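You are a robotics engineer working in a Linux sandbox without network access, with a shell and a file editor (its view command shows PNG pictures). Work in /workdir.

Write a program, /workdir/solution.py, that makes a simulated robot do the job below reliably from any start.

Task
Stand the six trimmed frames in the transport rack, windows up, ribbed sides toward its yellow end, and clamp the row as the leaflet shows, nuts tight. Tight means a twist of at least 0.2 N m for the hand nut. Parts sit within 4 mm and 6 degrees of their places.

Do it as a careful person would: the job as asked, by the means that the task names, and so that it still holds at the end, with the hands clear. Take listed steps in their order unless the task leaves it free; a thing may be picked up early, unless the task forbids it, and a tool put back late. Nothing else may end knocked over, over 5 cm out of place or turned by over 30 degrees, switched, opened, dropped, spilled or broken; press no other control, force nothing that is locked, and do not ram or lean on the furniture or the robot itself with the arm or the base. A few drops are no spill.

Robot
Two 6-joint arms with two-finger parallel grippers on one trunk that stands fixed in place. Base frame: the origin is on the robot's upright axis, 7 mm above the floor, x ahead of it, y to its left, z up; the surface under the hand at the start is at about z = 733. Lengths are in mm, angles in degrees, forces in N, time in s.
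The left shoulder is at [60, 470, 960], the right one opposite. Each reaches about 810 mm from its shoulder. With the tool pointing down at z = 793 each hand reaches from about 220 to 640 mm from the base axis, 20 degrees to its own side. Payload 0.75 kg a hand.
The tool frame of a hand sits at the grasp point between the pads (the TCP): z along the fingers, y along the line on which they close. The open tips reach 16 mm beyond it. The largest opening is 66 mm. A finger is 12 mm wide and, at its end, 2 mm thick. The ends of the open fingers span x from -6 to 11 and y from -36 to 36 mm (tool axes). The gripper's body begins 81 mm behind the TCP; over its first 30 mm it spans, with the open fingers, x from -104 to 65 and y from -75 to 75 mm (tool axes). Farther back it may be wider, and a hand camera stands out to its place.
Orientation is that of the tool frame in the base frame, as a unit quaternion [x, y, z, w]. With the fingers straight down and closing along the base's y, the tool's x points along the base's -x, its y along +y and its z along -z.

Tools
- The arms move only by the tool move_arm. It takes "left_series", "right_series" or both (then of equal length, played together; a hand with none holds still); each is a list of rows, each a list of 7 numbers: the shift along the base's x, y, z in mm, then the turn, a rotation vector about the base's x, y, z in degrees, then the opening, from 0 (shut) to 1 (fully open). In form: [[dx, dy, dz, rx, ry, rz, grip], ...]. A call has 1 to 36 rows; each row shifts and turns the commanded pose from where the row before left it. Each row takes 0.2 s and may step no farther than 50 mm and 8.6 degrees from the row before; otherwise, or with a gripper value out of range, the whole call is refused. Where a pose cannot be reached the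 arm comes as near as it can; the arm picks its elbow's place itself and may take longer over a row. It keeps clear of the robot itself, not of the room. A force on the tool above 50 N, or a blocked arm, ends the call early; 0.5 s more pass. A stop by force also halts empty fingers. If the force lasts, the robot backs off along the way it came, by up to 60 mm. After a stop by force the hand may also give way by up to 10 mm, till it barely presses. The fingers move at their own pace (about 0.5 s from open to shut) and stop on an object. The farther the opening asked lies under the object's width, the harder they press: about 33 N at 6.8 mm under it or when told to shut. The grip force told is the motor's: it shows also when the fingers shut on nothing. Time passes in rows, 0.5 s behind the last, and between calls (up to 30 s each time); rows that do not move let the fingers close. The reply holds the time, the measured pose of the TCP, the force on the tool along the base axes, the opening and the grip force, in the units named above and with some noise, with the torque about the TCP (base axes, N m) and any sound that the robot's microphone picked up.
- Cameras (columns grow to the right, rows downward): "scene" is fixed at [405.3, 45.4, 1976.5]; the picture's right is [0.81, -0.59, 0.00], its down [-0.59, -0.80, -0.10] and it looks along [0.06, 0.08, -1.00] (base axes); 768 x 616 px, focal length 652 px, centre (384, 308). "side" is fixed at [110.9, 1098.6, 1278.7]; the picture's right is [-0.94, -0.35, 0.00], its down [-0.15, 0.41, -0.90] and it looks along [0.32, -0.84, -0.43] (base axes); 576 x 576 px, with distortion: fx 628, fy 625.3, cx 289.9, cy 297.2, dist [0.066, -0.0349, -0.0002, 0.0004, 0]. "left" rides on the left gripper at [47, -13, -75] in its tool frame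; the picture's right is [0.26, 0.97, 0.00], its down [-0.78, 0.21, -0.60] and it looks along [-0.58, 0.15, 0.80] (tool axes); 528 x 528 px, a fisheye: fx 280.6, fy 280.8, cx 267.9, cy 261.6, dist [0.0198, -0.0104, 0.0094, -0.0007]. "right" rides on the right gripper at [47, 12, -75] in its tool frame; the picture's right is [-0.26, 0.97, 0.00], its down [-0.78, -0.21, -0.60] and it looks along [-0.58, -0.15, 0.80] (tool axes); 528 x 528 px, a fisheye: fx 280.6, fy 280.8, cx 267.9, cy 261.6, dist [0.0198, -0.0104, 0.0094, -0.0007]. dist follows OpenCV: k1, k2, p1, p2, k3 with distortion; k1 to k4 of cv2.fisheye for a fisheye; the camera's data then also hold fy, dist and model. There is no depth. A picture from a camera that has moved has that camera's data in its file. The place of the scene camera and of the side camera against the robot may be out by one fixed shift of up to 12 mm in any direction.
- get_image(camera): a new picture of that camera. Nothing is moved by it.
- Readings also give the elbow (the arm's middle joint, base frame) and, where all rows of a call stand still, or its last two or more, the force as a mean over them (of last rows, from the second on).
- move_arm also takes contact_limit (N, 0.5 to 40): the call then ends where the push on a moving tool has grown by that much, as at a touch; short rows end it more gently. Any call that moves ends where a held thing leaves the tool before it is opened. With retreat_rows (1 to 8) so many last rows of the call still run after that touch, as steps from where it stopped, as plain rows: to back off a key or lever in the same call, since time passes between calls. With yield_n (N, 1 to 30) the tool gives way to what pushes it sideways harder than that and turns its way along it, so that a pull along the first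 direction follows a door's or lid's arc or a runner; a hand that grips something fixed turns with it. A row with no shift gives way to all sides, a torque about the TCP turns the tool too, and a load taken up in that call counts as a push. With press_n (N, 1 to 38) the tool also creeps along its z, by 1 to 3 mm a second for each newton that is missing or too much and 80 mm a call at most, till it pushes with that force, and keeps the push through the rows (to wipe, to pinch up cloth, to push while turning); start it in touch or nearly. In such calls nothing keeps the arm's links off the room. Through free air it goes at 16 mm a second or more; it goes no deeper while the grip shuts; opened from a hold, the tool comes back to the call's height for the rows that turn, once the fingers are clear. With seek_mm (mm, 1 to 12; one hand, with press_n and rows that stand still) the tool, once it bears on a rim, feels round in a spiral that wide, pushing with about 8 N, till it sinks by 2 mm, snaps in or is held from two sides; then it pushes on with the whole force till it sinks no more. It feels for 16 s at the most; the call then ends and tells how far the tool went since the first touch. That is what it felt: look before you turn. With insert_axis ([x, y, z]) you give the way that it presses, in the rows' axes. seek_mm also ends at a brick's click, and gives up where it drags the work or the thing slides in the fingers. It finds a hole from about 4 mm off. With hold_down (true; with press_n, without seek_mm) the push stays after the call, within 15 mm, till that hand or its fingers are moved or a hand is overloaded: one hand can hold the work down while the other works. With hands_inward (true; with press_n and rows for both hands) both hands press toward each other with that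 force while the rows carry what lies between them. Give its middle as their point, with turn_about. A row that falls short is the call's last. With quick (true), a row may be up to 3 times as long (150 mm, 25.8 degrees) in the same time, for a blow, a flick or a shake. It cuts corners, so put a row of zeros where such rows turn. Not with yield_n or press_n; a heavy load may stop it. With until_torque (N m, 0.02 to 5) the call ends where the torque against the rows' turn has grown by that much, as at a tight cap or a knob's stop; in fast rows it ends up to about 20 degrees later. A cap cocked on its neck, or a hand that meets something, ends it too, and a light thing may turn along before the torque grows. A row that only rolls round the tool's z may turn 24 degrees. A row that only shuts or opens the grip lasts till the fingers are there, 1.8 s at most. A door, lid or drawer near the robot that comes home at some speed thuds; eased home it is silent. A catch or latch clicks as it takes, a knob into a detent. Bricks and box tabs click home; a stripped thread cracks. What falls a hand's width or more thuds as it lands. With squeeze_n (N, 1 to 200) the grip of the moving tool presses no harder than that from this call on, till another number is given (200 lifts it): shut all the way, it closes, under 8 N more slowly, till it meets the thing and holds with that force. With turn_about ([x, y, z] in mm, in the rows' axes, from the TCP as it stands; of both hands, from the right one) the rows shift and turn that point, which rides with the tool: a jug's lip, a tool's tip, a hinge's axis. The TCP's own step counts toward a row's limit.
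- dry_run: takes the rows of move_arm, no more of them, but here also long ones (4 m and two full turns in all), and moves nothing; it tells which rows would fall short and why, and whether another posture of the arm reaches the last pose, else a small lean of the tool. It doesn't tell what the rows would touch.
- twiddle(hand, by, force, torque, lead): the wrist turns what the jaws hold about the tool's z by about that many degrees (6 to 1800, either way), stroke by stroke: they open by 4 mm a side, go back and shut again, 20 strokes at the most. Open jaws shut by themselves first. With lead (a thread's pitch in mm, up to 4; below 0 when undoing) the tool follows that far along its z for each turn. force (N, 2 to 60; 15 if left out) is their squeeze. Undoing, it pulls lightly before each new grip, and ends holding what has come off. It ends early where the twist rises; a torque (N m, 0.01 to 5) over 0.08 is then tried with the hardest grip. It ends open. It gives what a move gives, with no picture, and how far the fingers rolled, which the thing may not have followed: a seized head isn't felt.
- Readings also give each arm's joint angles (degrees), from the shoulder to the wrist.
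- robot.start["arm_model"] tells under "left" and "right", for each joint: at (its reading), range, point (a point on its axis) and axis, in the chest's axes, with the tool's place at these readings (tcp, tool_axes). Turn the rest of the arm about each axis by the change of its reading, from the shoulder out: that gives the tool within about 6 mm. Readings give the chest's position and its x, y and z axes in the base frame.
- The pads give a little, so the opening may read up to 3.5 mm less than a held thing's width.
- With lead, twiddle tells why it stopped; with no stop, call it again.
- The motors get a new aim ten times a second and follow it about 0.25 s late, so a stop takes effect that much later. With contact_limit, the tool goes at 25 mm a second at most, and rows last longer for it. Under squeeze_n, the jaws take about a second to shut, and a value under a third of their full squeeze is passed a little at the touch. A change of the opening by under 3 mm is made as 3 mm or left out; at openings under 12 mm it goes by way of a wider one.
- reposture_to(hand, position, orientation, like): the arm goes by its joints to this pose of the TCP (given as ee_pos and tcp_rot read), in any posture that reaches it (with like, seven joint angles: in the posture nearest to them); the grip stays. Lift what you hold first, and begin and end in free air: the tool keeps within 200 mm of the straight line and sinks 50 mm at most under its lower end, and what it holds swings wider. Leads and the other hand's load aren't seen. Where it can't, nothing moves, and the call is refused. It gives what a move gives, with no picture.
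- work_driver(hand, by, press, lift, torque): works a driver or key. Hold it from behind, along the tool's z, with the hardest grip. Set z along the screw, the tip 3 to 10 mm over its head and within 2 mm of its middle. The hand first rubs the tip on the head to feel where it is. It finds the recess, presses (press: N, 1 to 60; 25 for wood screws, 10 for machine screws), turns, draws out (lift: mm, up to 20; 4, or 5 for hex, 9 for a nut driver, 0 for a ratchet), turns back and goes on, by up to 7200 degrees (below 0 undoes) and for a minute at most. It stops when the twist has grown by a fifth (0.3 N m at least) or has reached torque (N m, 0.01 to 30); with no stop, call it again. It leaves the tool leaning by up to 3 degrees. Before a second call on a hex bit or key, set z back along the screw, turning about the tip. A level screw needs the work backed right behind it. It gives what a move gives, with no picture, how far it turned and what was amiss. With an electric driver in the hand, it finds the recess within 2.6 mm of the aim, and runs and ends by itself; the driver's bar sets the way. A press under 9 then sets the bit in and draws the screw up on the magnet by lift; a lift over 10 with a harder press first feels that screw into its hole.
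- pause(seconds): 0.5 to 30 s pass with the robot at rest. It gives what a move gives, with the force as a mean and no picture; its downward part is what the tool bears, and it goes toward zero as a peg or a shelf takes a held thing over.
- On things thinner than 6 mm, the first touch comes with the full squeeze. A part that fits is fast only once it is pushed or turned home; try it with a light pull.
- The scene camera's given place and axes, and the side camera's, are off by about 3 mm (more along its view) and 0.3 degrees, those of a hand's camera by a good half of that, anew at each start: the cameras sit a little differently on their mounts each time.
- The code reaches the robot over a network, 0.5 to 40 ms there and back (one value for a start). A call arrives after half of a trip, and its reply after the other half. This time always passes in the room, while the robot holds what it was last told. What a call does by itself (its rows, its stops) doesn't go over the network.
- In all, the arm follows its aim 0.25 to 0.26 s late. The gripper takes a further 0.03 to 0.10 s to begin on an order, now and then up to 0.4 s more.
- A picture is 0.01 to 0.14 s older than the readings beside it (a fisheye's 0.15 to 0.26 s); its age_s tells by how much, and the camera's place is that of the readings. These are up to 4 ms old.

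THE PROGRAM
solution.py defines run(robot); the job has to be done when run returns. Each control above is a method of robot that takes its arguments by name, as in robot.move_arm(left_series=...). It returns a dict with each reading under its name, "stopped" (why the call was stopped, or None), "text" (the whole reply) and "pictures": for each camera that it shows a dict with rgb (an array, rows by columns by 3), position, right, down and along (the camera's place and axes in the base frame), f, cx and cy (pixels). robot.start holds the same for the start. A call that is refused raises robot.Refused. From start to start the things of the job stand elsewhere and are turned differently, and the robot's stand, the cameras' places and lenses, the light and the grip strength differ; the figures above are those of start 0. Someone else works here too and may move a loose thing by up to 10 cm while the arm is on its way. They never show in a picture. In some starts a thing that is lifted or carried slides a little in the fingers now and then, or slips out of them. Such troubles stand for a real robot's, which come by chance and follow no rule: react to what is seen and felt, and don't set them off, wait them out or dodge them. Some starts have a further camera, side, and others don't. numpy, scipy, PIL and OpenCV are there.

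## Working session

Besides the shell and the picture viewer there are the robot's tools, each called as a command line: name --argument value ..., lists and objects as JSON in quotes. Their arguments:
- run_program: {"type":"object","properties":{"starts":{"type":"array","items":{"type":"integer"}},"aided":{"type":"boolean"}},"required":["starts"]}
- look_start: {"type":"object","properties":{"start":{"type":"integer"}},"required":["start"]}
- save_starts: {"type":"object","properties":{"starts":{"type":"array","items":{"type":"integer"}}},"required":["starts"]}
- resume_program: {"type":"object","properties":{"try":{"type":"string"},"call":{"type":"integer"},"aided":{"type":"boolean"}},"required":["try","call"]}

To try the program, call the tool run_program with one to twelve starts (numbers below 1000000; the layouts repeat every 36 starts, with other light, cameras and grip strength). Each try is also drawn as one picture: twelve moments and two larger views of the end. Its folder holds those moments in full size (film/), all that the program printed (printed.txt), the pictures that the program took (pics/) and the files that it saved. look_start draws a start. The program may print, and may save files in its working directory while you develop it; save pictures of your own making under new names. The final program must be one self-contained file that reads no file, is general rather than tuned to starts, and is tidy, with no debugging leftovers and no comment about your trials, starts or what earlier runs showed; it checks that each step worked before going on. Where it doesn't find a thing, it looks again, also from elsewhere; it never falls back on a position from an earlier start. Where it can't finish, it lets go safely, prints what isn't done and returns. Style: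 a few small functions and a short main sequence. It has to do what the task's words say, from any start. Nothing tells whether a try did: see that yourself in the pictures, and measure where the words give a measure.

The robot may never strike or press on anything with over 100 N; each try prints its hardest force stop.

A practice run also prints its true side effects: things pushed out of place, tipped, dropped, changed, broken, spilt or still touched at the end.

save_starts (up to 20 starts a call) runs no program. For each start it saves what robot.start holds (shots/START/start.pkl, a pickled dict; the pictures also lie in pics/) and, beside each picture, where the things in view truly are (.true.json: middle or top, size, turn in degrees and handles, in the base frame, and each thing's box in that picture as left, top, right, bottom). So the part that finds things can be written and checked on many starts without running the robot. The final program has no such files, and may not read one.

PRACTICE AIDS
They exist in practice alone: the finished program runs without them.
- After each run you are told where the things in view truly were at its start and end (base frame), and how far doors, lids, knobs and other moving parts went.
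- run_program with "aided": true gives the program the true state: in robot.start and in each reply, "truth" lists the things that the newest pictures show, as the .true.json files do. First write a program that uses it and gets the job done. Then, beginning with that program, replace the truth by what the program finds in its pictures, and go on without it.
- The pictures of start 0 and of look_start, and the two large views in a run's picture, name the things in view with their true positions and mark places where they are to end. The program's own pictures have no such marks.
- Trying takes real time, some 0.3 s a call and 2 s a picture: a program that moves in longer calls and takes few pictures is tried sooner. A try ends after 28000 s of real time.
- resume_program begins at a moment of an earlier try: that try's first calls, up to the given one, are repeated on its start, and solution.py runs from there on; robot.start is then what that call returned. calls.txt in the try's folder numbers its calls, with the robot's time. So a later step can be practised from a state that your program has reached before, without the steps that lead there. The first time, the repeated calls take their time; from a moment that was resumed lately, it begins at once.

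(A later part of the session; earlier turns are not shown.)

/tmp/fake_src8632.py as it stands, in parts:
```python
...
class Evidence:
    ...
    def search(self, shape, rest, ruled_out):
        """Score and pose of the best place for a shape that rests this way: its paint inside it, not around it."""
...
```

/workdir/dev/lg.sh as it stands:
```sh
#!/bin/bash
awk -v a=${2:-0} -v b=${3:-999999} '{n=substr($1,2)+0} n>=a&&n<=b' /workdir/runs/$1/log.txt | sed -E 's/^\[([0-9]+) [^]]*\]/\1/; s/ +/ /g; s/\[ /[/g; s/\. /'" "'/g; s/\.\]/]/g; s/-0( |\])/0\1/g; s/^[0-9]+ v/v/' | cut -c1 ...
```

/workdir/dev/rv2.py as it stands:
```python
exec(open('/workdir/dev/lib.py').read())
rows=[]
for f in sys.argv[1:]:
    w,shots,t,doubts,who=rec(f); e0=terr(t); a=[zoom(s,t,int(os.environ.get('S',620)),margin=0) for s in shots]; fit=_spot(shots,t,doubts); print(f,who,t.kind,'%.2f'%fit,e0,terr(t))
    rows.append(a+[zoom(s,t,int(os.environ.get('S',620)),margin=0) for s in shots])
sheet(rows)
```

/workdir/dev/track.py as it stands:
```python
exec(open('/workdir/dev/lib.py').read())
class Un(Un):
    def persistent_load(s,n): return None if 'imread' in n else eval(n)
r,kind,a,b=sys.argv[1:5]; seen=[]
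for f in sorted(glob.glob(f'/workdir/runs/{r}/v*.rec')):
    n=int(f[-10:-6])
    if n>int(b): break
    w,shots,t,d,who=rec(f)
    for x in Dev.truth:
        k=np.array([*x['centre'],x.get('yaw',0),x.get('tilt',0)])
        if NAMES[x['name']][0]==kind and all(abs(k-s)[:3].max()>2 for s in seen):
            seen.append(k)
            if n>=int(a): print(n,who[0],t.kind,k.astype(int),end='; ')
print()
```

View /tmp/m.png

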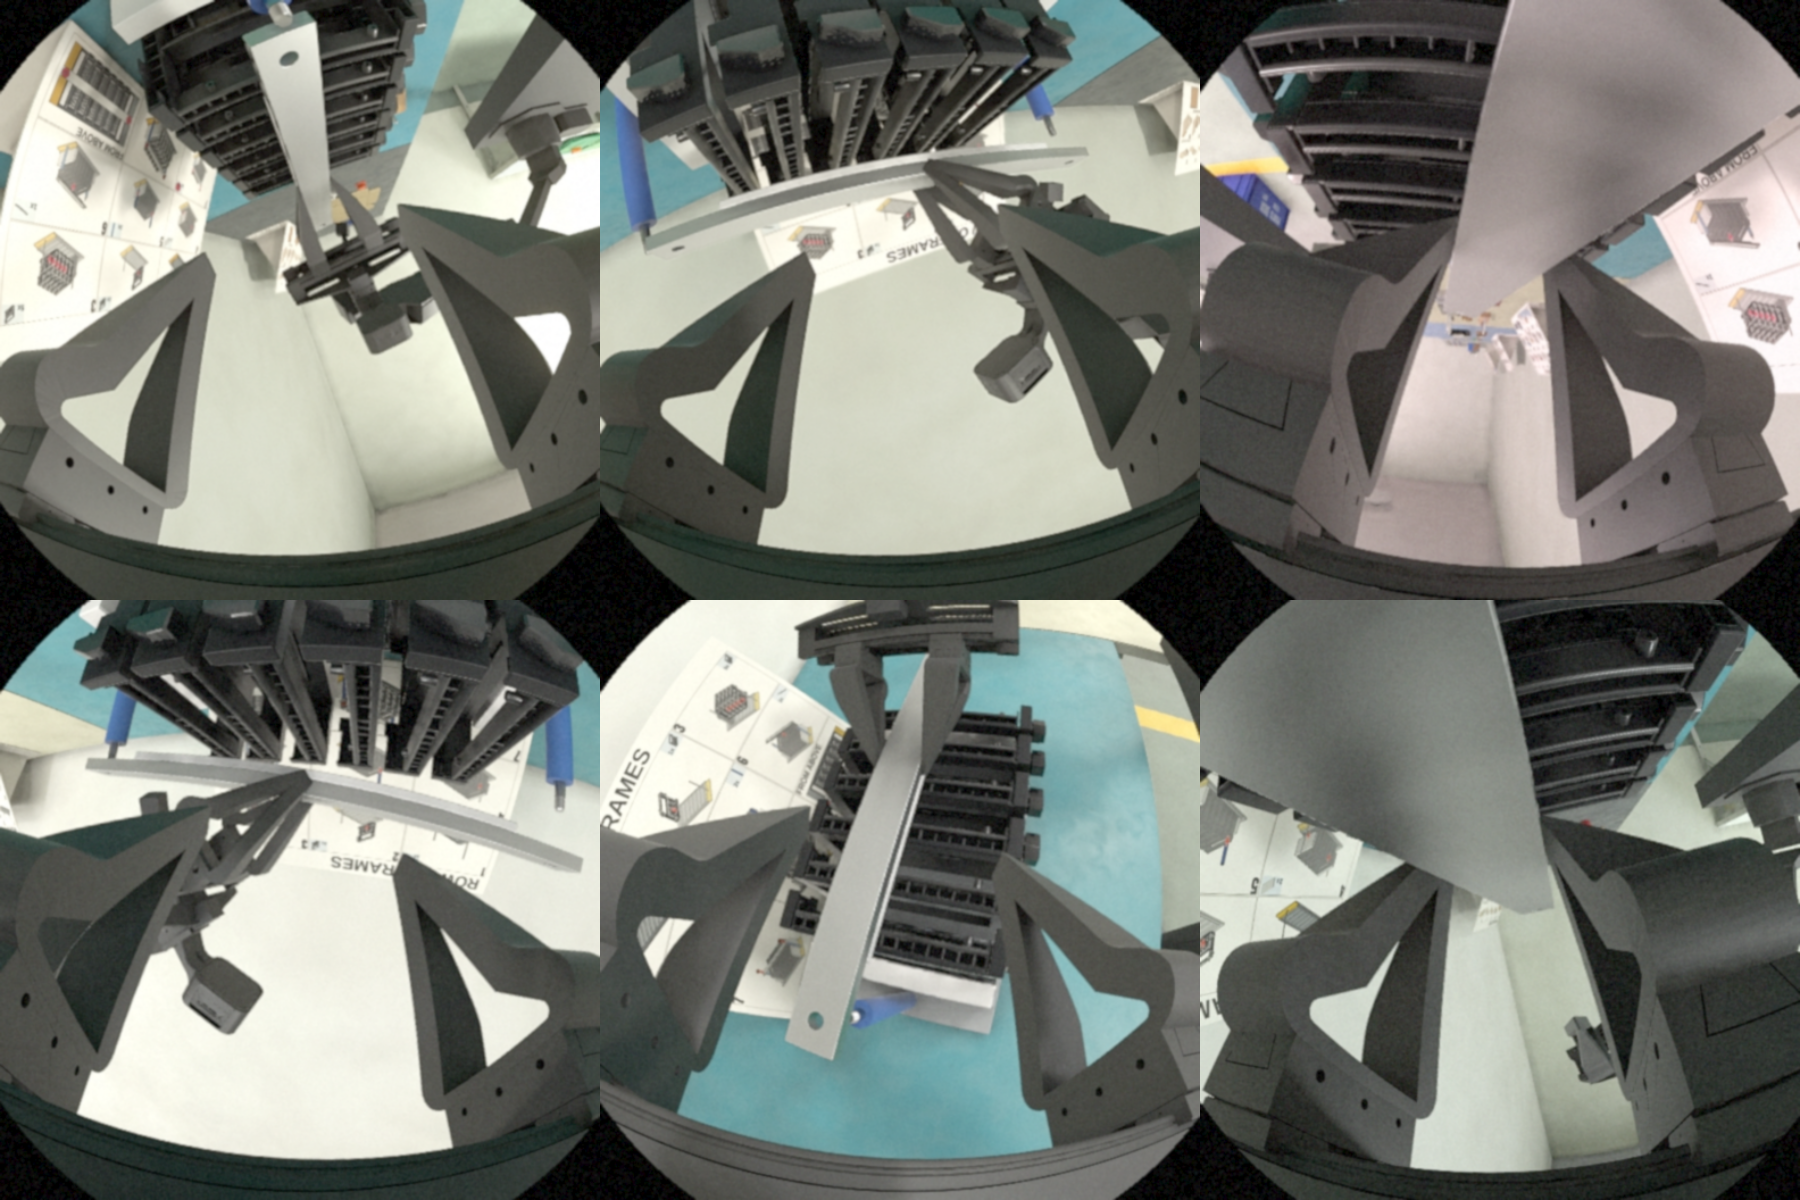

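```bash
cd /workdir; S=750 python3 dev/rv2.py 027_6:0810_0 027_2:0805_2; grep -h " v[0-9]*_[0-9] " runs/027*/log.txt | python3 -c "
import sys,re,collections,numpy as np
d=collections.defaultdict(list)
for l in sys.stdin:
    m=re.search(r' v\d+_\d (\w+) (\w+) (\w+) ([\d.]+)\+* moved ([\d.]+) ([\d.]+)',l)
    if m: d[m[1],m[3]].append([float(x) for x in m.groups()[3:]])
for k,v in sorted(d.items()):
    v=np.array(v); print(*k,len(v),'fit',np.sort(v[:,0])[:5],np.median(v[:,0]).round(2),'moved',np.median(v[:,1]).round(1),v[:,1].max(),np.median(v[:,2]).round(1),v[:,2].max())
"
```

```text
027_6:0810_0 ['take'] bar 0.56 [ 4.6 -0.3 -0.5 -1.6  0.9  0.3] [ 5.2  0.4 -0.4 -1.6 -2.2  0.6]
027_2:0805_2 ['take'] bar 0.64 [-1.1  1.  -0.6 -1.7 -1.1 -0. ] [-0.3  1.   0.7 -1.1 -7.3 -0.8]
approach bar 11 fit [0.93 0.93 0.93 0.97 0.98] 0.98 moved 0.4 0.9 0.1 0.2
approach frame 91 fit [0.14 0.48 0.58 0.61 0.62] 0.92 moved 0.4 4.9 0.2 2.8
approach nut 25 fit [0.65 0.66 0.72 0.73 0.74] 0.79 moved 0.3 4.9 0.0 0.7
approach pad 32 fit [0.42 0.57 0.62 0.85 0.86] 0.93 moved 0.2 0.8 0.2 1.1
approach tube 29 fit [0.77 0.8  0.84 0.85 0.89] 0.96 moved 0.3 1.9 0.0 0.4
examine bar 13 fit [0.38 0.38 0.83 0.95 0.95] 0.97 moved 0.5 1.7 0.1 0.4
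examine frame 65 fit [0.26 0.54 0.65 0.69 0.69] 0.89 moved 0.6 5.7 0.1 0.8
examine nut 19 fit [0.01 0.64 0.72 0.74 0.74] 0.8 moved 0.5 4.9 0.0 1.5
examine pad 27 fit [0.73 0.84 0.86 0.87 0.9 ] 0.97 moved 0.8 3.3 0.1 4.0
examine tube 20 fit [0.7  0.81 0.83 0.84 0.88] 0.93 moved 0.6 1.9 0.0 0.2
insert bar 15 fit [0.65 0.72 0.79 0.79 0.8 ] 0.82 moved 2.4 6.5 1.2 6.3
insert frame 65 fit [0.65 0.69 0.74 0.77 0.77] 0.88 moved 1.2 6.8 0.5 4.4
insert nut 51 fit [0.48 0.6  0.6  0.61 0.63] 0.71 moved 0.7 4.1 0.7 2.5
insert pad 27 fit [0.72 0.74 0.78 0.79 0.79] 0.93 moved 1.6 7.5 0.8 4.7
insert rack 184 fit [0.39 0.43 0.6  0.66 0.66] 0.81 moved 0.2 11.9 0.0 3.0
insert tube 26 fit [0.89 0.9  0.92 0.93 0.93] 0.96 moved 1.2 4.7 0.5 3.5
look_around rack 27 fit [0.66 0.71 0.71 0.72 0.74] 0.82 moved 1.5 15.3 0.1 4.5
set_down frame 11 fit [0.62 0.79 0.83 0.84 0.85] 0.85 moved 0.6 1.7 0.3 0.9
set_down nut 7 fit [0.72 0.8  0.84 0.97 0.99] 0.97 moved 1.0 1.3 0.6 0.8
set_down pad 4 fit [0.99 0.99 0.99 0.99] 0.99 moved 0.3 0.5 0.2 0.2
sits bar 9 fit [0.75 0.75 0.77 0.8  0.82] 0.82 moved 0.2 0.2 0.2 0.7
sits frame 60 fit [0.62 0.72 0.74 0.74 0.74] 0.84 moved 0.2 1.2 0.1 2.2
sits nut 16 fit [0.6  0.66 0.69 0.7  0.7 ] 0.73 moved 0.1 0.9 0.2 1.4
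sits pad 38 fit [0.71 0.71 0.74 0.75 0.77] 0.96 moved 0.4 10.0 0.2 10.4
sits rack 144 fit [0.43 0.49 0.5  0.55 0.56] 0.8 moved 0.5 4.2 0.1 0.8
sits tube 20 fit [0.77 0.81 0.81 0.87 0.87] 0.94 moved 0.1 0.3 0.1 0.1
take bar 11 fit [0.59 0.6  0.62 0.72 0.73] 0.9 moved 0.9 3.2 0.9 6.4
take frame 89 fit [0.68 0.72 0.74 0.8  0.81] 0.95 moved 0.9 24.9 0.5 14.3
take nut 25 fit [0.48 0.55 0.56 0.57 0.58] 0.69 moved 1.5 2.3 1.1 3.4
take pad 32 fit [0.56 0.71 0.74 0.81 0.83] 0.96 moved 1.0 9.8 0.6 5.7
take tube 29 fit [0.85 0.86 0.87 0.88 0.88] 0.97 moved 1.0 2.6 0.4 1.5
turn_nut nut 248 fit [0.74 0.74 0.74 0.74 0.75] 0.85 moved 0.3 5.5 0.1 0.7
withdraw bar 1 fit [0.78] 0.78 moved 0.5 0.5 3.5 3.5
withdraw frame 1 fit [0.94] 0.94 moved 2.6 2.6 1.7 1.7
withdraw nut 2 fit [0.66 0.68] 0.67 moved 1.9 2.0 1.3 1.7
```

View /tmp/m.png

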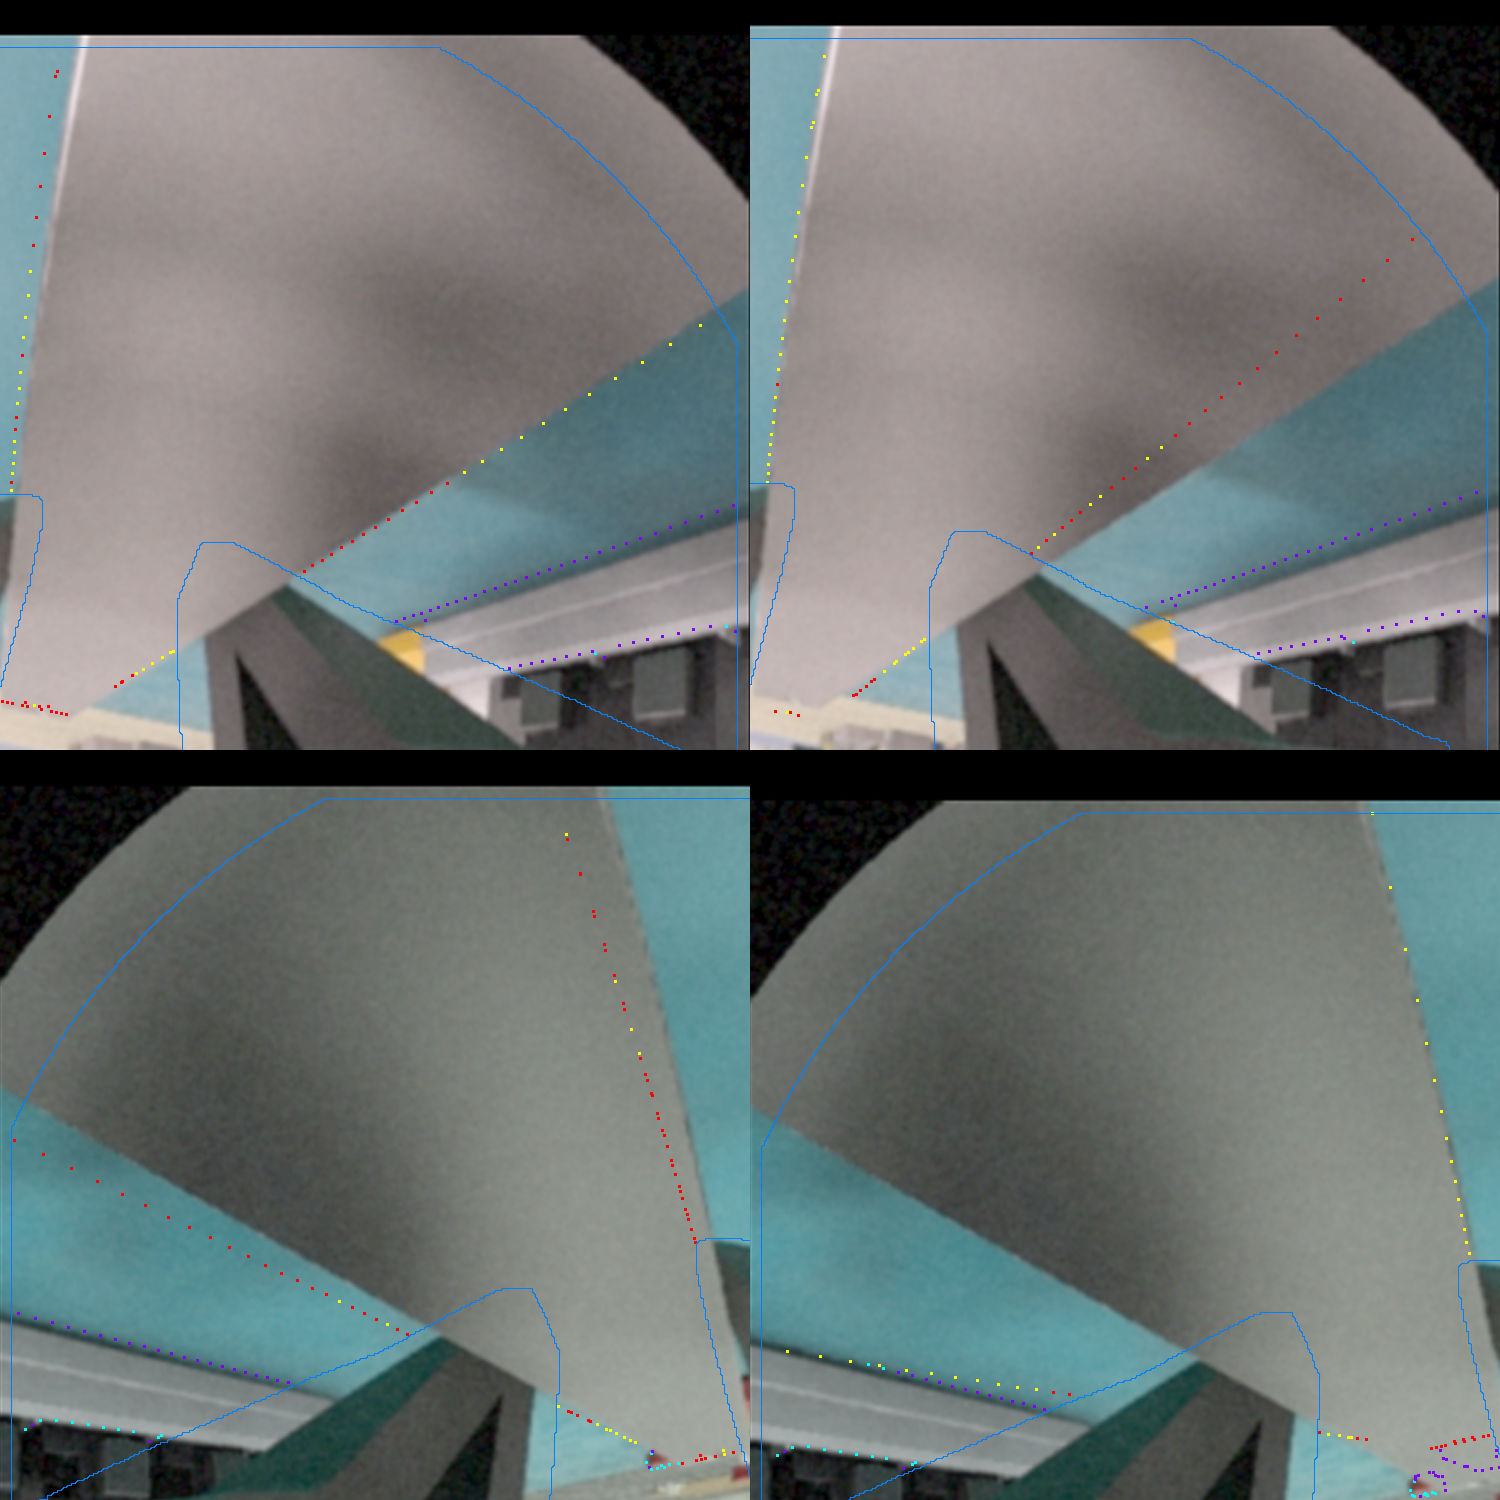

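```bash
cd /workdir; dev/lg.sh 027_start0 254 320 | grep -v "try \|None$"; dev/lg.sh 027_start6 258 322| grep -v "None$"; python3 dev/track.py 027_start6 frame 150 400; grep -h "approach . \(frame\|pad\) 0.[0-6]\|take . frame.*moved [0-9][0-9]\|take . pad 0.5\|examine.*frame 0.5" runs/027*/log.txt -H | cut -c10-150 | sed -E 's/\/log.txt:\[[^]]*\] +/:/'
```

```text
v0262_0 examine rr frame 0.81 moved 0.5 0.1 err [0.2 -1.4 0 0 0 -0.2]
262 TAKE frame [646 -269 749] right at[0 -74 16] z[0.2 -0.1 -1 ] y[0.4 0.9 0 ] c2.5 [17 49 69 -12 50 47]
v0267_1 approach r frame 1.00 moved 0.2 0.1 err [0 -1.4 0 0 0 -0.3]
v0273_2 take r frame 0.94 moved 2.4 0.2 err [0.4 -2 -0.4 -1 -1.2 -0.4]
273 taken open 1.7 off [-1.7 -0.1 -2.9] [0.1 -0.1 0 ]
273 EXCHANGE ('air', 2.0, [304.0, -19.0, 1068.0], 'right at[1 -74 19] z[0.4 0.6 -0.7] y[0 0.7 0.7] c0.0', 'left at[0 67 -10] z[0.5 -0.7 -0.6] y[0.2 0.7 -0.7] c1.0')
275 TAKE frame [303 -19 1069] left at[0 67 -10] z[0.5 -0.7 -0.6] y[0.2 0.7 -0.7] c1.0 [63 -6 103 -12 27 73]
v0279_3 approach l frame 0.14 moved 0.0 0.0 err [8.3 -4 21.3 6.3 11.8 1.2]
v0291_4 take llr frame 0.92+ moved 24.9 14.3 err [-3.1 0.1 1.5 3.8 -0.1 -0.4]
292 TROUBLE the left arm has no room at its goal @ take approach go travel route
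293 WITHDRAW right frame
v0305_5 withdraw llr frame 0.94 moved 2.6 1.7 err [-2.1 -0.2 0.9 3.9 0.1 -0.2]
v0312_6 set_down r frame 0.97 moved 1.4 0.9 err [0.1 -4.2 0.2 -0.6 -2.6 -0.4]
318 CHECKPOINT survey
266 try -72 0.19
266 try -31 0.28
v0266_8 examine ll frame 0.26++ moved 0.0 0.0 err [19.6 -6.7 0 0 0 -177.7]
266 TROUBLE a frame is not where it should be @ fill fetch choose examine confirm
269 CHECKPOINT survey
v0322_9 look_around sll rack 0.81 moved 1.1 0.5 err [-5 -3.5 3.2 0 0 1.1]
322 FOUND ra7/1 fr0/0 fr1/0 fr0/0 le24/0 ba2/0 pa2/0 pa1/0 bo1/0 nu3/0 nu1/0 tu1/0 tu1/0 fr4/0 fr2/0 fr2/0
322 CHECKPOINT ('frame', 21.0)
162 insert frame [574 104 858  -7  89]; 205 sits frame [573 104 836  -7  90]; 227 take frame [578 414 865  -4  90]; 240 insert frame [566  62 860  -7  90]; 257 sits rack [570  63 836  -6  90]; 343 take frame [612 479 865 180  90]; 346 set_down frame [487 441 852 -92  89]; 357 approach frame [488 443 823 -91  90]; 363 take frame [487 444 866 -91  90]; 377 insert frame [565  21 858  -7  89]; 397 sits rack [565  22 836  -7  90]; 
start0:v0279_3 approach l frame 0.14 moved 0.0 0.0 err [ 8.3 -4.  21.3  6.3 11.8  1.2]
start1:v0371_5 examine rr frame 0.54++ moved 1.0 0.2 err [-1.   2.1  0.   0.   0.   0.5]
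start11:v0221_2 approach r frame 0.62 moved 1.2 0.5 err [-1.6  2.5  0.   0.   0.  -0. ]
start11:v0342_8 approach r frame 0.69 moved 0.4 0.0 err [ 1.6 -1.2 -0.  -0.   0.  -0.2]
start11:v0356_0 approach l frame 0.48 moved 1.5 0.2 err [ -5.4   7.3 -14.8   6.3 -18.2  -2.6]
start5:v0605_8 approach l pad 0.42 moved 0.3 0.6 err [  3.2  -0.   -0.2  10.8 -16.3   1.8]
start5:v0622_0 approach l pad 0.62 moved 0.1 0.5 err [  2.5  -0.3  -0.2  10.8 -14.8   1.2]
start5:v0629_1 take l pad 0.56 moved 3.6 2.8 err [  5.1   0.5   0.2  14.7 -17.3   0.3]
start6:v0141_3 approach l frame 0.68 moved 1.1 0.3 err [-3.7  0.   0.  -0.   0.   0.2]
start6:v0410_1 approach r frame 0.58 moved 1.5 0.2 err [ 0.  -5.3 -0.  -0.   0.  -1.5]
start6:v0429_3 approach l frame 0.61 moved 2.4 1.0 err [-5.7  1.6 -1.  -4.7  1.3 -0.8]
start6:v0535_7 approach l pad 0.57 moved 0.3 0.3 err [-0.1 -0.3  0.  -0.   0.  -0.1]
```

```bash
cd /workdir; ls; wc -l src/*; cat mk.sh; cat src/1_geo.py src/2_shapes.py src/3_arm.py
```

```text
bak
dev
mk.sh
pics
runs
shots
solution.py
src
start0
   71 src/1_geo.py
  125 src/2_shapes.py
  193 src/3_arm.py
  309 src/4_vision.py
  202 src/5_find.py
  157 src/6_paths.py
  154 src/7_grasps.py
  311 src/8_skills.py
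   63 src/9_main.py
   40 src/exp.py
    8 src/exp2.py
   56 src/exp3.py
   73 src/hook.py
 1762 total
#!/bin/bash
cd /workdir/src; cat [1-9]_*.py "$@" > ../solution.py; python3 -m py_compile ../solution.py; rm -rf ../__pycache__
"""Stands six frames in the transport rack and clamps the row with pads, tubes, bar and nuts.

One Kalman filter fits edge models of the things to the pictures; it also calibrates the arms.
Grasps, stopovers and paths are searched against the same models. Units: mm and degrees.
"""
import collections
import contextlib
import copy
import itertools
import operator

import cv2
import numpy as np
from numpy.linalg import inv, norm
from scipy.spatial import Delaunay, cKDTree
from scipy.spatial.transform import Rotation

X, Y, Z = np.eye(3)
RNG = np.random.default_rng(0)
first = operator.itemgetter(0)


class Trouble(Exception):
    """A step did not work."""


# ---------------------------------------------------------------- poses (4 x 4, also in stacks)

def pose(place=(0, 0, 0), spin=(0, 0, 0)):
    place, spin = np.broadcast_arrays(place, np.radians(spin))
    M = np.zeros(place.shape[:-1] + (4, 4))
    M[..., :3, :3] = Rotation.from_rotvec(spin.reshape(-1, 3).copy()).as_matrix().reshape(spin.shape + (3,))
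    M[..., :3, 3], M[..., 3, 3] = place, 1
    return M


def turn(axis, angle):
    return pose(spin=np.multiply.outer(angle, axis))


def place_of(M):
    return M[..., :3, 3]


def spin_of(M):
    return Rotation.from_matrix(M[..., :3, :3]).as_rotvec(degrees=True)


def apply(M, points):
    return points @ np.swapaxes(M[..., :3, :3], -1, -2) + M[..., None, :3, 3]


def unit(v):
    return v / (norm(v, axis=-1, keepdims=True) + 1e-12)


def gap(A, B):
    """Distance and angle between two poses."""
    return norm(place_of(A - B), axis=-1), norm(spin_of(inv(A) @ B), axis=-1)


def line(A, B, count):
    """Poses on the straight way from A to B, without A."""
    D, share = inv(A) @ B, np.linspace(0, 1, count + 1)[1:, None]
    return A @ pose(share * place_of(D), share * spin_of(D))


def grid(*axes):
    return np.stack(np.meshgrid(*axes, indexing="ij"), -1).reshape(-1, len(axes))


# ---------------------------------------------------------------- shapes of the things

WALL, TABLE, BLACK, WHITE, GREY, YELLOW, RED, BLUE, WOOD, STEEL = range(10)
COLOURS = np.array([(190, 190, 190), (45, 100, 90), (13, 17, 16), (190, 190, 190), (100, 100, 98),
                    (170, 130, 30), (140, 50, 45), (40, 62, 105), (115, 83, 55), (150, 150, 150)], float)


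def box(paint, x, y, z):
    """A part with these ranges; a single number is a half width."""
    return paint, False, *np.transpose([(-r, r) if np.isscalar(r) else sorted(r) for r in (x, y, z)])


def rod(paint, radius, z, x=0):
    return paint, True, *box(paint, (x - radius, x + radius), radius, z)[2:]


def mirrored(part, axis=X):
    paint, is_rod, low, high = part
    return [part, (paint, is_rod, np.where(axis, -high, low), np.where(axis, -low, high))]


def skin(low, high, step):
    """Points on the faces of the unit cube, about a step apart on a box of this size."""
    cube = grid(*[np.linspace(0, 1, 2 + int(abs(size) / step)) for size in high - low])
    return cube[(abs(cube - .5) > .499).any(1)]


class Shape:
    """Painted boxes and upright cylinders."""

    def __init__(self, *parts):
        self.parts = parts
        self.paint, self.rods, low, high = map(np.array, zip(*parts))
        self.mid, self.half = (low + high) / 2, (high - low) / 2
        self.low, self.high = low.min(0), high.max(0)
        self.corners, self.points = grid(*zip(self.low, self.high)), self.surface(9)

    def surface(self, step):
        points = []
        for mid, half, is_rod in zip(self.mid, self.half, self.rods):
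            cube = 2 * skin(-half, half, step) - 1
            if is_rod:
                cube[:, :2] /= np.maximum(1, norm(cube[:, :2], axis=1))[:, None]
            points.append(mid + half * cube)
        return np.vstack(points)

    def distance(self, points):
        """Signed distance of each point; beyond 45 mm only a lower bound."""
        result = norm(points - np.clip(points, self.low, self.high), axis=1)
        near = result < 45
        offset = abs(points[near, None] - self.mid)
        excess = offset - self.half
        excess[:, self.rods, 0] = norm(offset[:, self.rods, :2], axis=2) - self.half[self.rods, 0]
        excess[:, self.rods, 1] = -99
        result[near] = (norm(np.maximum(excess, 0), axis=2) + np.minimum(excess.max(2), 0)).min(1)
        return result

    def hit(self, eye, rays):
        """Depth and paint where rays from the eye first meet the shape."""
        depth, paint = np.full(len(rays), np.inf), np.zeros(len(rays), int)
        a, b = (self.low - eye) / (rays + 1e-12), (self.high - eye) / (rays + 1e-12)
        some = np.minimum(a, b).max(1) < np.maximum(a, b).min(1)
        rays = rays[some] + 1e-12
        centre, reach = (self.mid - eye) / rays[:, None], self.half / abs(rays[:, None])
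        to_axis, flat = (self.mid - eye)[self.rods, :2], (rays[:, :2] ** 2).sum(1, keepdims=True)
        nearest = rays[:, :2] @ to_axis.T / flat
        chord = nearest ** 2 - ((to_axis ** 2).sum(1) - self.half[self.rods, 0] ** 2) / flat
        centre[:, self.rods, :2], reach[:, self.rods, :2] = nearest[..., None], np.sqrt(chord.clip(0))[..., None]
        enter, leave = (centre - reach).max(2), (centre + reach).min(2)
        enter[(enter >= leave) | (enter < 0)] = np.inf
        depth[some], paint[some] = enter.min(1), self.paint[enter.argmin(1)]
        return depth, paint

    def edges(self, eye, step):
        """Points and directions along the edges and outlines."""
        ends = []
        for mid, half, is_rod in zip(self.mid, self.half, self.rods):
            if is_rod:
                x, y = (eye - mid)[:2]
                graze = np.arctan2(y, x) + np.array([-1, 1]) * np.arccos(min(1, half[0] / np.hypot(x, y)))
                pairs = [[(np.cos(a), np.sin(a), z) for z in (-1, 1)] for a in graze]
                pairs += [[(np.cos(a + d), np.sin(a + d), z) for d in (0, .01)]
                          for a in np.arange(0, 6.28, min(.5, step / half[0])) for z in (-1, 1)]
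            else:
                pairs = [[np.roll((t, u, v), k) for t in (-1, 1)]
                         for k in range(3) if half[k] > step / 2 for u in (-1, 1) for v in (-1, 1)]
            ends += list(mid + half * np.reshape(pairs, (-1, 2, 3)))
        start, end = np.swapaxes(ends, 0, 1)
        count = np.maximum(1, norm(end - start, axis=1) // step).astype(int)
        share = np.concatenate([(np.arange(n) + .5) / n for n in count])
        start, way = np.repeat(start, count, 0), np.repeat(end - start, count, 0)
        return start + way * share[:, None], unit(way)


FLOOR, WALLS, STUD_X, STUD_TOP = 12.5, 24, 168, 190
SHAPES = {
    "rack": Shape(box(GREY, (-185, 154), 98, (0, FLOOR)), box(YELLOW, (154, 185), 98, (0, FLOOR)),
                  box(YELLOW, (149.5, 153), 91, (FLOOR, WALLS)), box(GREY, (-153, -149.5), 91, (FLOOR, WALLS)),
                  *mirrored(box(GREY, 153, (91, 94.5), (FLOOR, WALLS)), Y),
                  *[box(GREY, (x - 1.5, x + 1.5), 91, (FLOOR, WALLS)) for x in range(-126, 127, 42)],
                  *mirrored(rod(STEEL, 4, (FLOOR, STUD_TOP), STUD_X))),
    "frame": Shape(box(BLACK, 88, (-75, -73.2), 18), box(BLACK, 88, (-73.2, 11.8), (-18, 5.6)),
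                   box(BLACK, 75, (11.8, 13.2), (-18, -10)), box(BLACK, 77, (60.2, 74.5), (-17.6, -1.8)),
                   box(BLACK, (-102, -88), (53, 65.5), (-13, 7)), box(BLACK, (-102, -88), (53, 59), (7, 13)),
                   box(BLACK, (-95, -88), (-60, -45), (-13, 1)),
                   *mirrored(box(BLACK, (75, 88), (11.8, 61), (-18, 5.8))),
                   *mirrored(box(BLACK, (77, 88), (61, 74.8), (-18, 5.8))),
                   *mirrored(box(BLACK, (77.5, 88), (73, 74.8), (5.8, 14.8))),
                   *mirrored(box(BLACK, (86, 88), (40, 73), (5.8, 14.8))),
                   *mirrored(box(BLACK, (86, 88), (25, 40), (5.8, 17.7))),
                   *mirrored(box(BLACK, (86, 88), (-73.2, -57), (5.6, 17.7)))),
    "pad": Shape(box(WHITE, 10, 88, 45)),
    "squashed pad": Shape(box(WHITE, 5.5, 88, 45)),
    "tube": Shape(rod(BLUE, 9.8, 78)),
    "bar": Shape(box(WHITE, 185, 15, (7.6, 8)), box(TABLE, 185, 15, (-2, 7.5)), box(WHITE, 126, 12, (-8, -2)),
                 *mirrored(rod(BLACK, 4.7, (7.9, 8.02), STUD_X))),
    "nut": Shape(rod(RED, 14.7, (-3, 8)), rod(RED, 8.4, (-8, -3)), rod(BLACK, 4.2, 8.02)),
    "board": Shape(box(WOOD, 55, 35, (0, 10)), *mirrored(rod(STEEL, 4, (10, 40), 30))),
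    "leaflet": Shape(box(WHITE, 210, 148, (-10, 0))),
    "table": Shape(box(TABLE, (120, 950), 800, (-40, 0))),
    "platform": Shape(box(BLACK, (-300, 182), 615, (700, 845)),
                      *mirrored(box(BLACK, (-10, 130), (400, 540), (845, 930)), Y)),
}


# ---------------------------------------------------------------- arms

ELBOW, FOREARM, HAND = np.array([59.55, 0, 300]), 300, 199.7
JOINT_LOW, JOINT_HIGH = np.array([-100, -70, 24, -162, 16, -163]), np.array([110, 68.5, 160, 162, 118, 163])
LEVERS = np.array([10, 10, 7, 5, 5, 3])
MOUNTS = {"left": pose((46.18, -13.83, -74.85), (-31.16, -23.94, 72.45)),
          "right": pose((46.74, 12.96, -75.0), (-25.66, -33.36, 100.8))}


def wedge(front, back, step):
    """Points on a block that tapers between two rectangles (x0, x1, y0, y1, z)."""
    u, v, w = skin(np.array([*back[0:3:2], back[4]]), np.array([*back[1:4:2], front[4]]), step).T
    x0, x1, y0, y1, z = np.outer(front, 1 - w) + np.outer(back, w)
    return np.c_[x0 + u * (x1 - x0), y0 + v * (y1 - y0), z]


FINGER = [wedge((-6, 6, 0, 2, 16), (-13, 13, 1, 11, -8), 5),
          wedge((-13, 13, 1, 11, -8), (-28, 28, 5, 28, -46), 10),
          wedge((-29, 29, 5, 29, -48), (-26, 26, 6, 27, -72), 14)]
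PALM = [wedge((-21, 21, -75, 75, -73), (-21, 21, -75, 75, -102), 15),
        wedge((-30, 30, -26, 26, -102), (-25, 25, -30, 30, -220), 20),
        wedge((-104, -30, -23, 23, -99), (-114, -30, -23, 23, -150), 16)]
CAMERA = wedge((-13, 13, -13, 13, -1), (-13, 13, -13, 13, -26), 14)
LIMBS = [wedge((-25, 25, -30, 30, 60), (-25, 90, -35, 35, 325), 40),
         wedge((-22, 22, -30, 30, 0), (-22, 22, -30, 30, 300), 24)]


def fingers(opening):
    return [(part + Y * opening / 2) * (1, side, 1) for part in FINGER for side in (-1, 1)]


class Arm:
    """Kinematics and motion. Joint angles are true ones unless they are called read."""

    def __init__(self, world, name):
        self.world, self.name, self.side = world, name, -1 if name == "left" else 1
        self.shoulder, self.mount = np.array([60, -470 * self.side, 960]), MOUNTS[name]
        self.joint_error = self.depends_on = world.unknowns([.7, .7, .7, 2.5, 2.5, 2.5])
        self.mount_error = world.unknowns([2, 2, 2.5, .2, .2, .2])
        self.lag, self.heading, self.jaws, self.held, self.width = np.zeros(6), np.zeros(6), 66, None, 0
        self.note(world.robot.start)
        self.command, self.wanted = self.fk(self.read), self.read

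    def links(self, q):
        q1, q2, q3, q4, q5, q6 = np.moveaxis(q, -1, 0)
        upper = pose(self.shoulder) @ turn(Z, self.side * q1) @ turn(Y, q2)
        fore = upper @ pose(ELBOW) @ turn(Y, q3) @ turn(Z, self.side * q4)
        return upper, fore, fore @ pose(FOREARM * Z) @ turn(Y, q5) @ turn(Z, self.side * q6) @ pose(HAND * Z)

    def fk(self, q):
        return self.links(q)[2]

    def ik(self, M):
        x, y, z = np.moveaxis(place_of(M) - HAND * M[..., :3, 2] - self.shoulder, -1, 0)
        upper, crank = norm(ELBOW), np.arctan2(ELBOW[0], ELBOW[2])
        bend = np.arccos(np.clip((x * x + y * y + z * z - upper ** 2 - FOREARM ** 2) / (2 * upper * FOREARM), -1, .992))
        lean = np.arctan2(np.hypot(x, y), z) - np.arctan2(FOREARM * np.sin(bend), upper + FOREARM * np.cos(bend))
        W = turn(Y, -np.degrees(lean + bend)) @ turn(Z, -np.degrees(np.arctan2(y, x))) @ M
        angles = (np.arctan2(y, x), lean - crank, bend + crank, np.arctan2(W[..., 1, 2], W[..., 0, 2]),
                  np.arccos(W[..., 2, 2].clip(-1, 1)), np.arctan2(W[..., 2, 1], -W[..., 2, 0]))
        return np.degrees(np.stack(angles, -1)) * [self.side, 1, 1, self.side, 1, self.side]

    @property
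    def offsets(self):
        return self.world.state[self.joint_error]

    @property
    def q(self):
        return self.read + self.offsets

    @property
    def tool(self):
        return self.fk(self.q)

    @property
    def grasp(self):
        return inv(self.held.pose) @ self.tool

    @property
    def other(self):
        return next(arm for arm in self.world.arms if arm is not self)

    def frame(self, state):
        return self.fk(self.read + state[..., self.joint_error])

    def blocks(self, q, opening):
        """The arm as convex clouds of points: fingers first, the upper arm last."""
        upper, fore, tool = self.links(q)
        hand = fingers(opening) + PALM + [apply(self.mount, CAMERA)]
        return [apply(tool, part) for part in hand] + [apply(fore, LIMBS[1]), apply(upper, LIMBS[0])]

    def note(self, reply):
        spin = Rotation.from_quat(reply[self.name + "_tcp_rot"]).as_rotvec(degrees=True)
        self.read = self.ik(pose(reply[self.name + "_ee_pos"], spin))
        self.opening, self.torque = reply[self.name + "_opening"], np.array(reply[self.name + "_ft_torque"])

    def softness(self, read):
        """How far each joint sags under the arm's weight, and how far it trails by friction."""
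        upper, fore, tool = self.links(read + np.vstack([np.zeros(6), np.eye(6)]) * .01)
        height = place_of(fore)[:, 2] / 300 + .65 * fore[:, 2, 2] + .167 * tool[:, 2, 2]
        load = (height[0] - height[1:]) / np.radians(.01)
        band = np.array([.16, .55 + .44 * abs(load[1]), .36, .14, .2, .15])
        return load * [0, 1.05, .6, 2.7, 1.2, 0] + self.lag, band

    def rows_to(self, read, heading, quick=False):
        """Rows that bring the joints to these angles when they come from this side."""
        sag, band = self.softness(read)
        aim = self.fk(read - sag + band * heading)
        step = np.r_[place_of(aim - self.command), spin_of(aim @ inv(self.command))]
        count = 1 + int(max(norm(step[:3]) / 48, norm(step[3:]) / 8.4) / (3 if quick else 1))
        step = np.r_[(step[:3] / count).round(1), (step[3:] / count).round(2)]
        origin = place_of(self.command)
        self.command = pose(origin + count * step[:3], count * step[3:]) @ pose(-origin) @ self.command
        self.wanted, self.heading = read, heading
        return [[*step.tolist(), self.jaws / 66]] * count

    def still(self, count):
        return [[0, 0, 0, 0, 0, 0, self.jaws / 66]] * count

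    def resync(self):
        """Make the commanded pose known, with the arm resting where it is."""
        read = self.read - self.softness(self.read)[0]
        self.command = self.fk(read)
        self.note(self.world.robot.reposture_to(
            hand=self.name, position=place_of(self.command).tolist(), like=np.insert(read, 2, 0).tolist(),
            orientation=Rotation.from_matrix(self.command[:3, :3]).as_quat().tolist()))
        self.wanted, self.heading = self.read, np.zeros(6)

    def learn(self):
        """In free air: take what the last move fell short by into account."""
        self.lag = np.clip(self.lag + .7 * (self.read - self.wanted) * abs(self.heading), -1.5, 1.5)
        self.wanted = self.read

    def grip(self, opening):
        """Relax the joints, then move the fingers."""
        if opening != self.jaws:
            rows = self.rows_to(self.read, np.zeros(6))
            self.jaws = float(opening)
            play({self: rows + self.still(3)})
            self.wanted = self.read


def in_reach(q, slack=0):
    return ((q > JOINT_LOW - slack) & (q < JOINT_HIGH + slack)).all(-1)


def play(series, **options):
    """Play the rows of one arm, or of both together."""
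    world = next(iter(series)).world
    for start in range(0, max(map(len, series.values())), 36):
        batch = {arm.name + "_series": rows[start:start + 36] for arm, rows in series.items()}
        reply = world.robot.move_arm(**batch, **options)
        for arm in world.arms:
            arm.note(reply)
            if reply["stopped"]:
                arm.resync()
        if reply["stopped"]:
            raise Trouble(reply["stopped"])


def follow(paths, pace, **options):
    """Take each arm through its joint angles at so many mm a row; slow moves take up the slack first."""
    series, quick = {arm: [] for arm in paths}, pace > 40
    for goals in zip(*paths.values()):
        starts = np.array([arm.wanted for arm in paths])
        ways = np.subtract(goals, [arm.offsets for arm in paths]) - starts
        headings, count = np.sign(ways) * (abs(ways) > .02), 1 + int(norm(ways * LEVERS, axis=1).max() / pace)
        slack = pace < 20 and (headings != [arm.heading for arm in paths]).any()
        for share in np.arange(0 if slack else 1, count + 1) / count:
            steps = [arm.rows_to(*aim, quick) for arm, *aim in zip(paths, starts + share * ways, headings)]
            for arm, rows in zip(paths, steps):
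                series[arm] += rows + arm.still(max(map(len, steps)) - len(rows))
    play({arm: rows + arm.still(1) for arm, rows in series.items()}, quick=quick, **options)


def glide(arm, tool, pace=12):
    """Move the tool straight to a pose."""
    start = arm.fk(arm.wanted + arm.offsets)
    path = arm.ik(line(start, tool, 1 + int(np.dot(gap(start, tool), (1, 2)) / max(10, pace / 2))))
    if not in_reach(path, slack=6).all():
        raise Trouble(f"the {arm.name} arm does not reach that far")
    follow({arm: path}, pace)


def settle(arm, tool, within, points=np.zeros((1, 3))):
    """In free air: creep up to a pose until these points of the tool's frame are so near to where they belong."""
    for attempt in range(8):
        glide(arm, tool)
        arm.learn()
        if norm((apply(arm.tool, points) - apply(tool, points)) * (1, 1, .5), axis=1).max() < within + .1 * attempt:
            break
```

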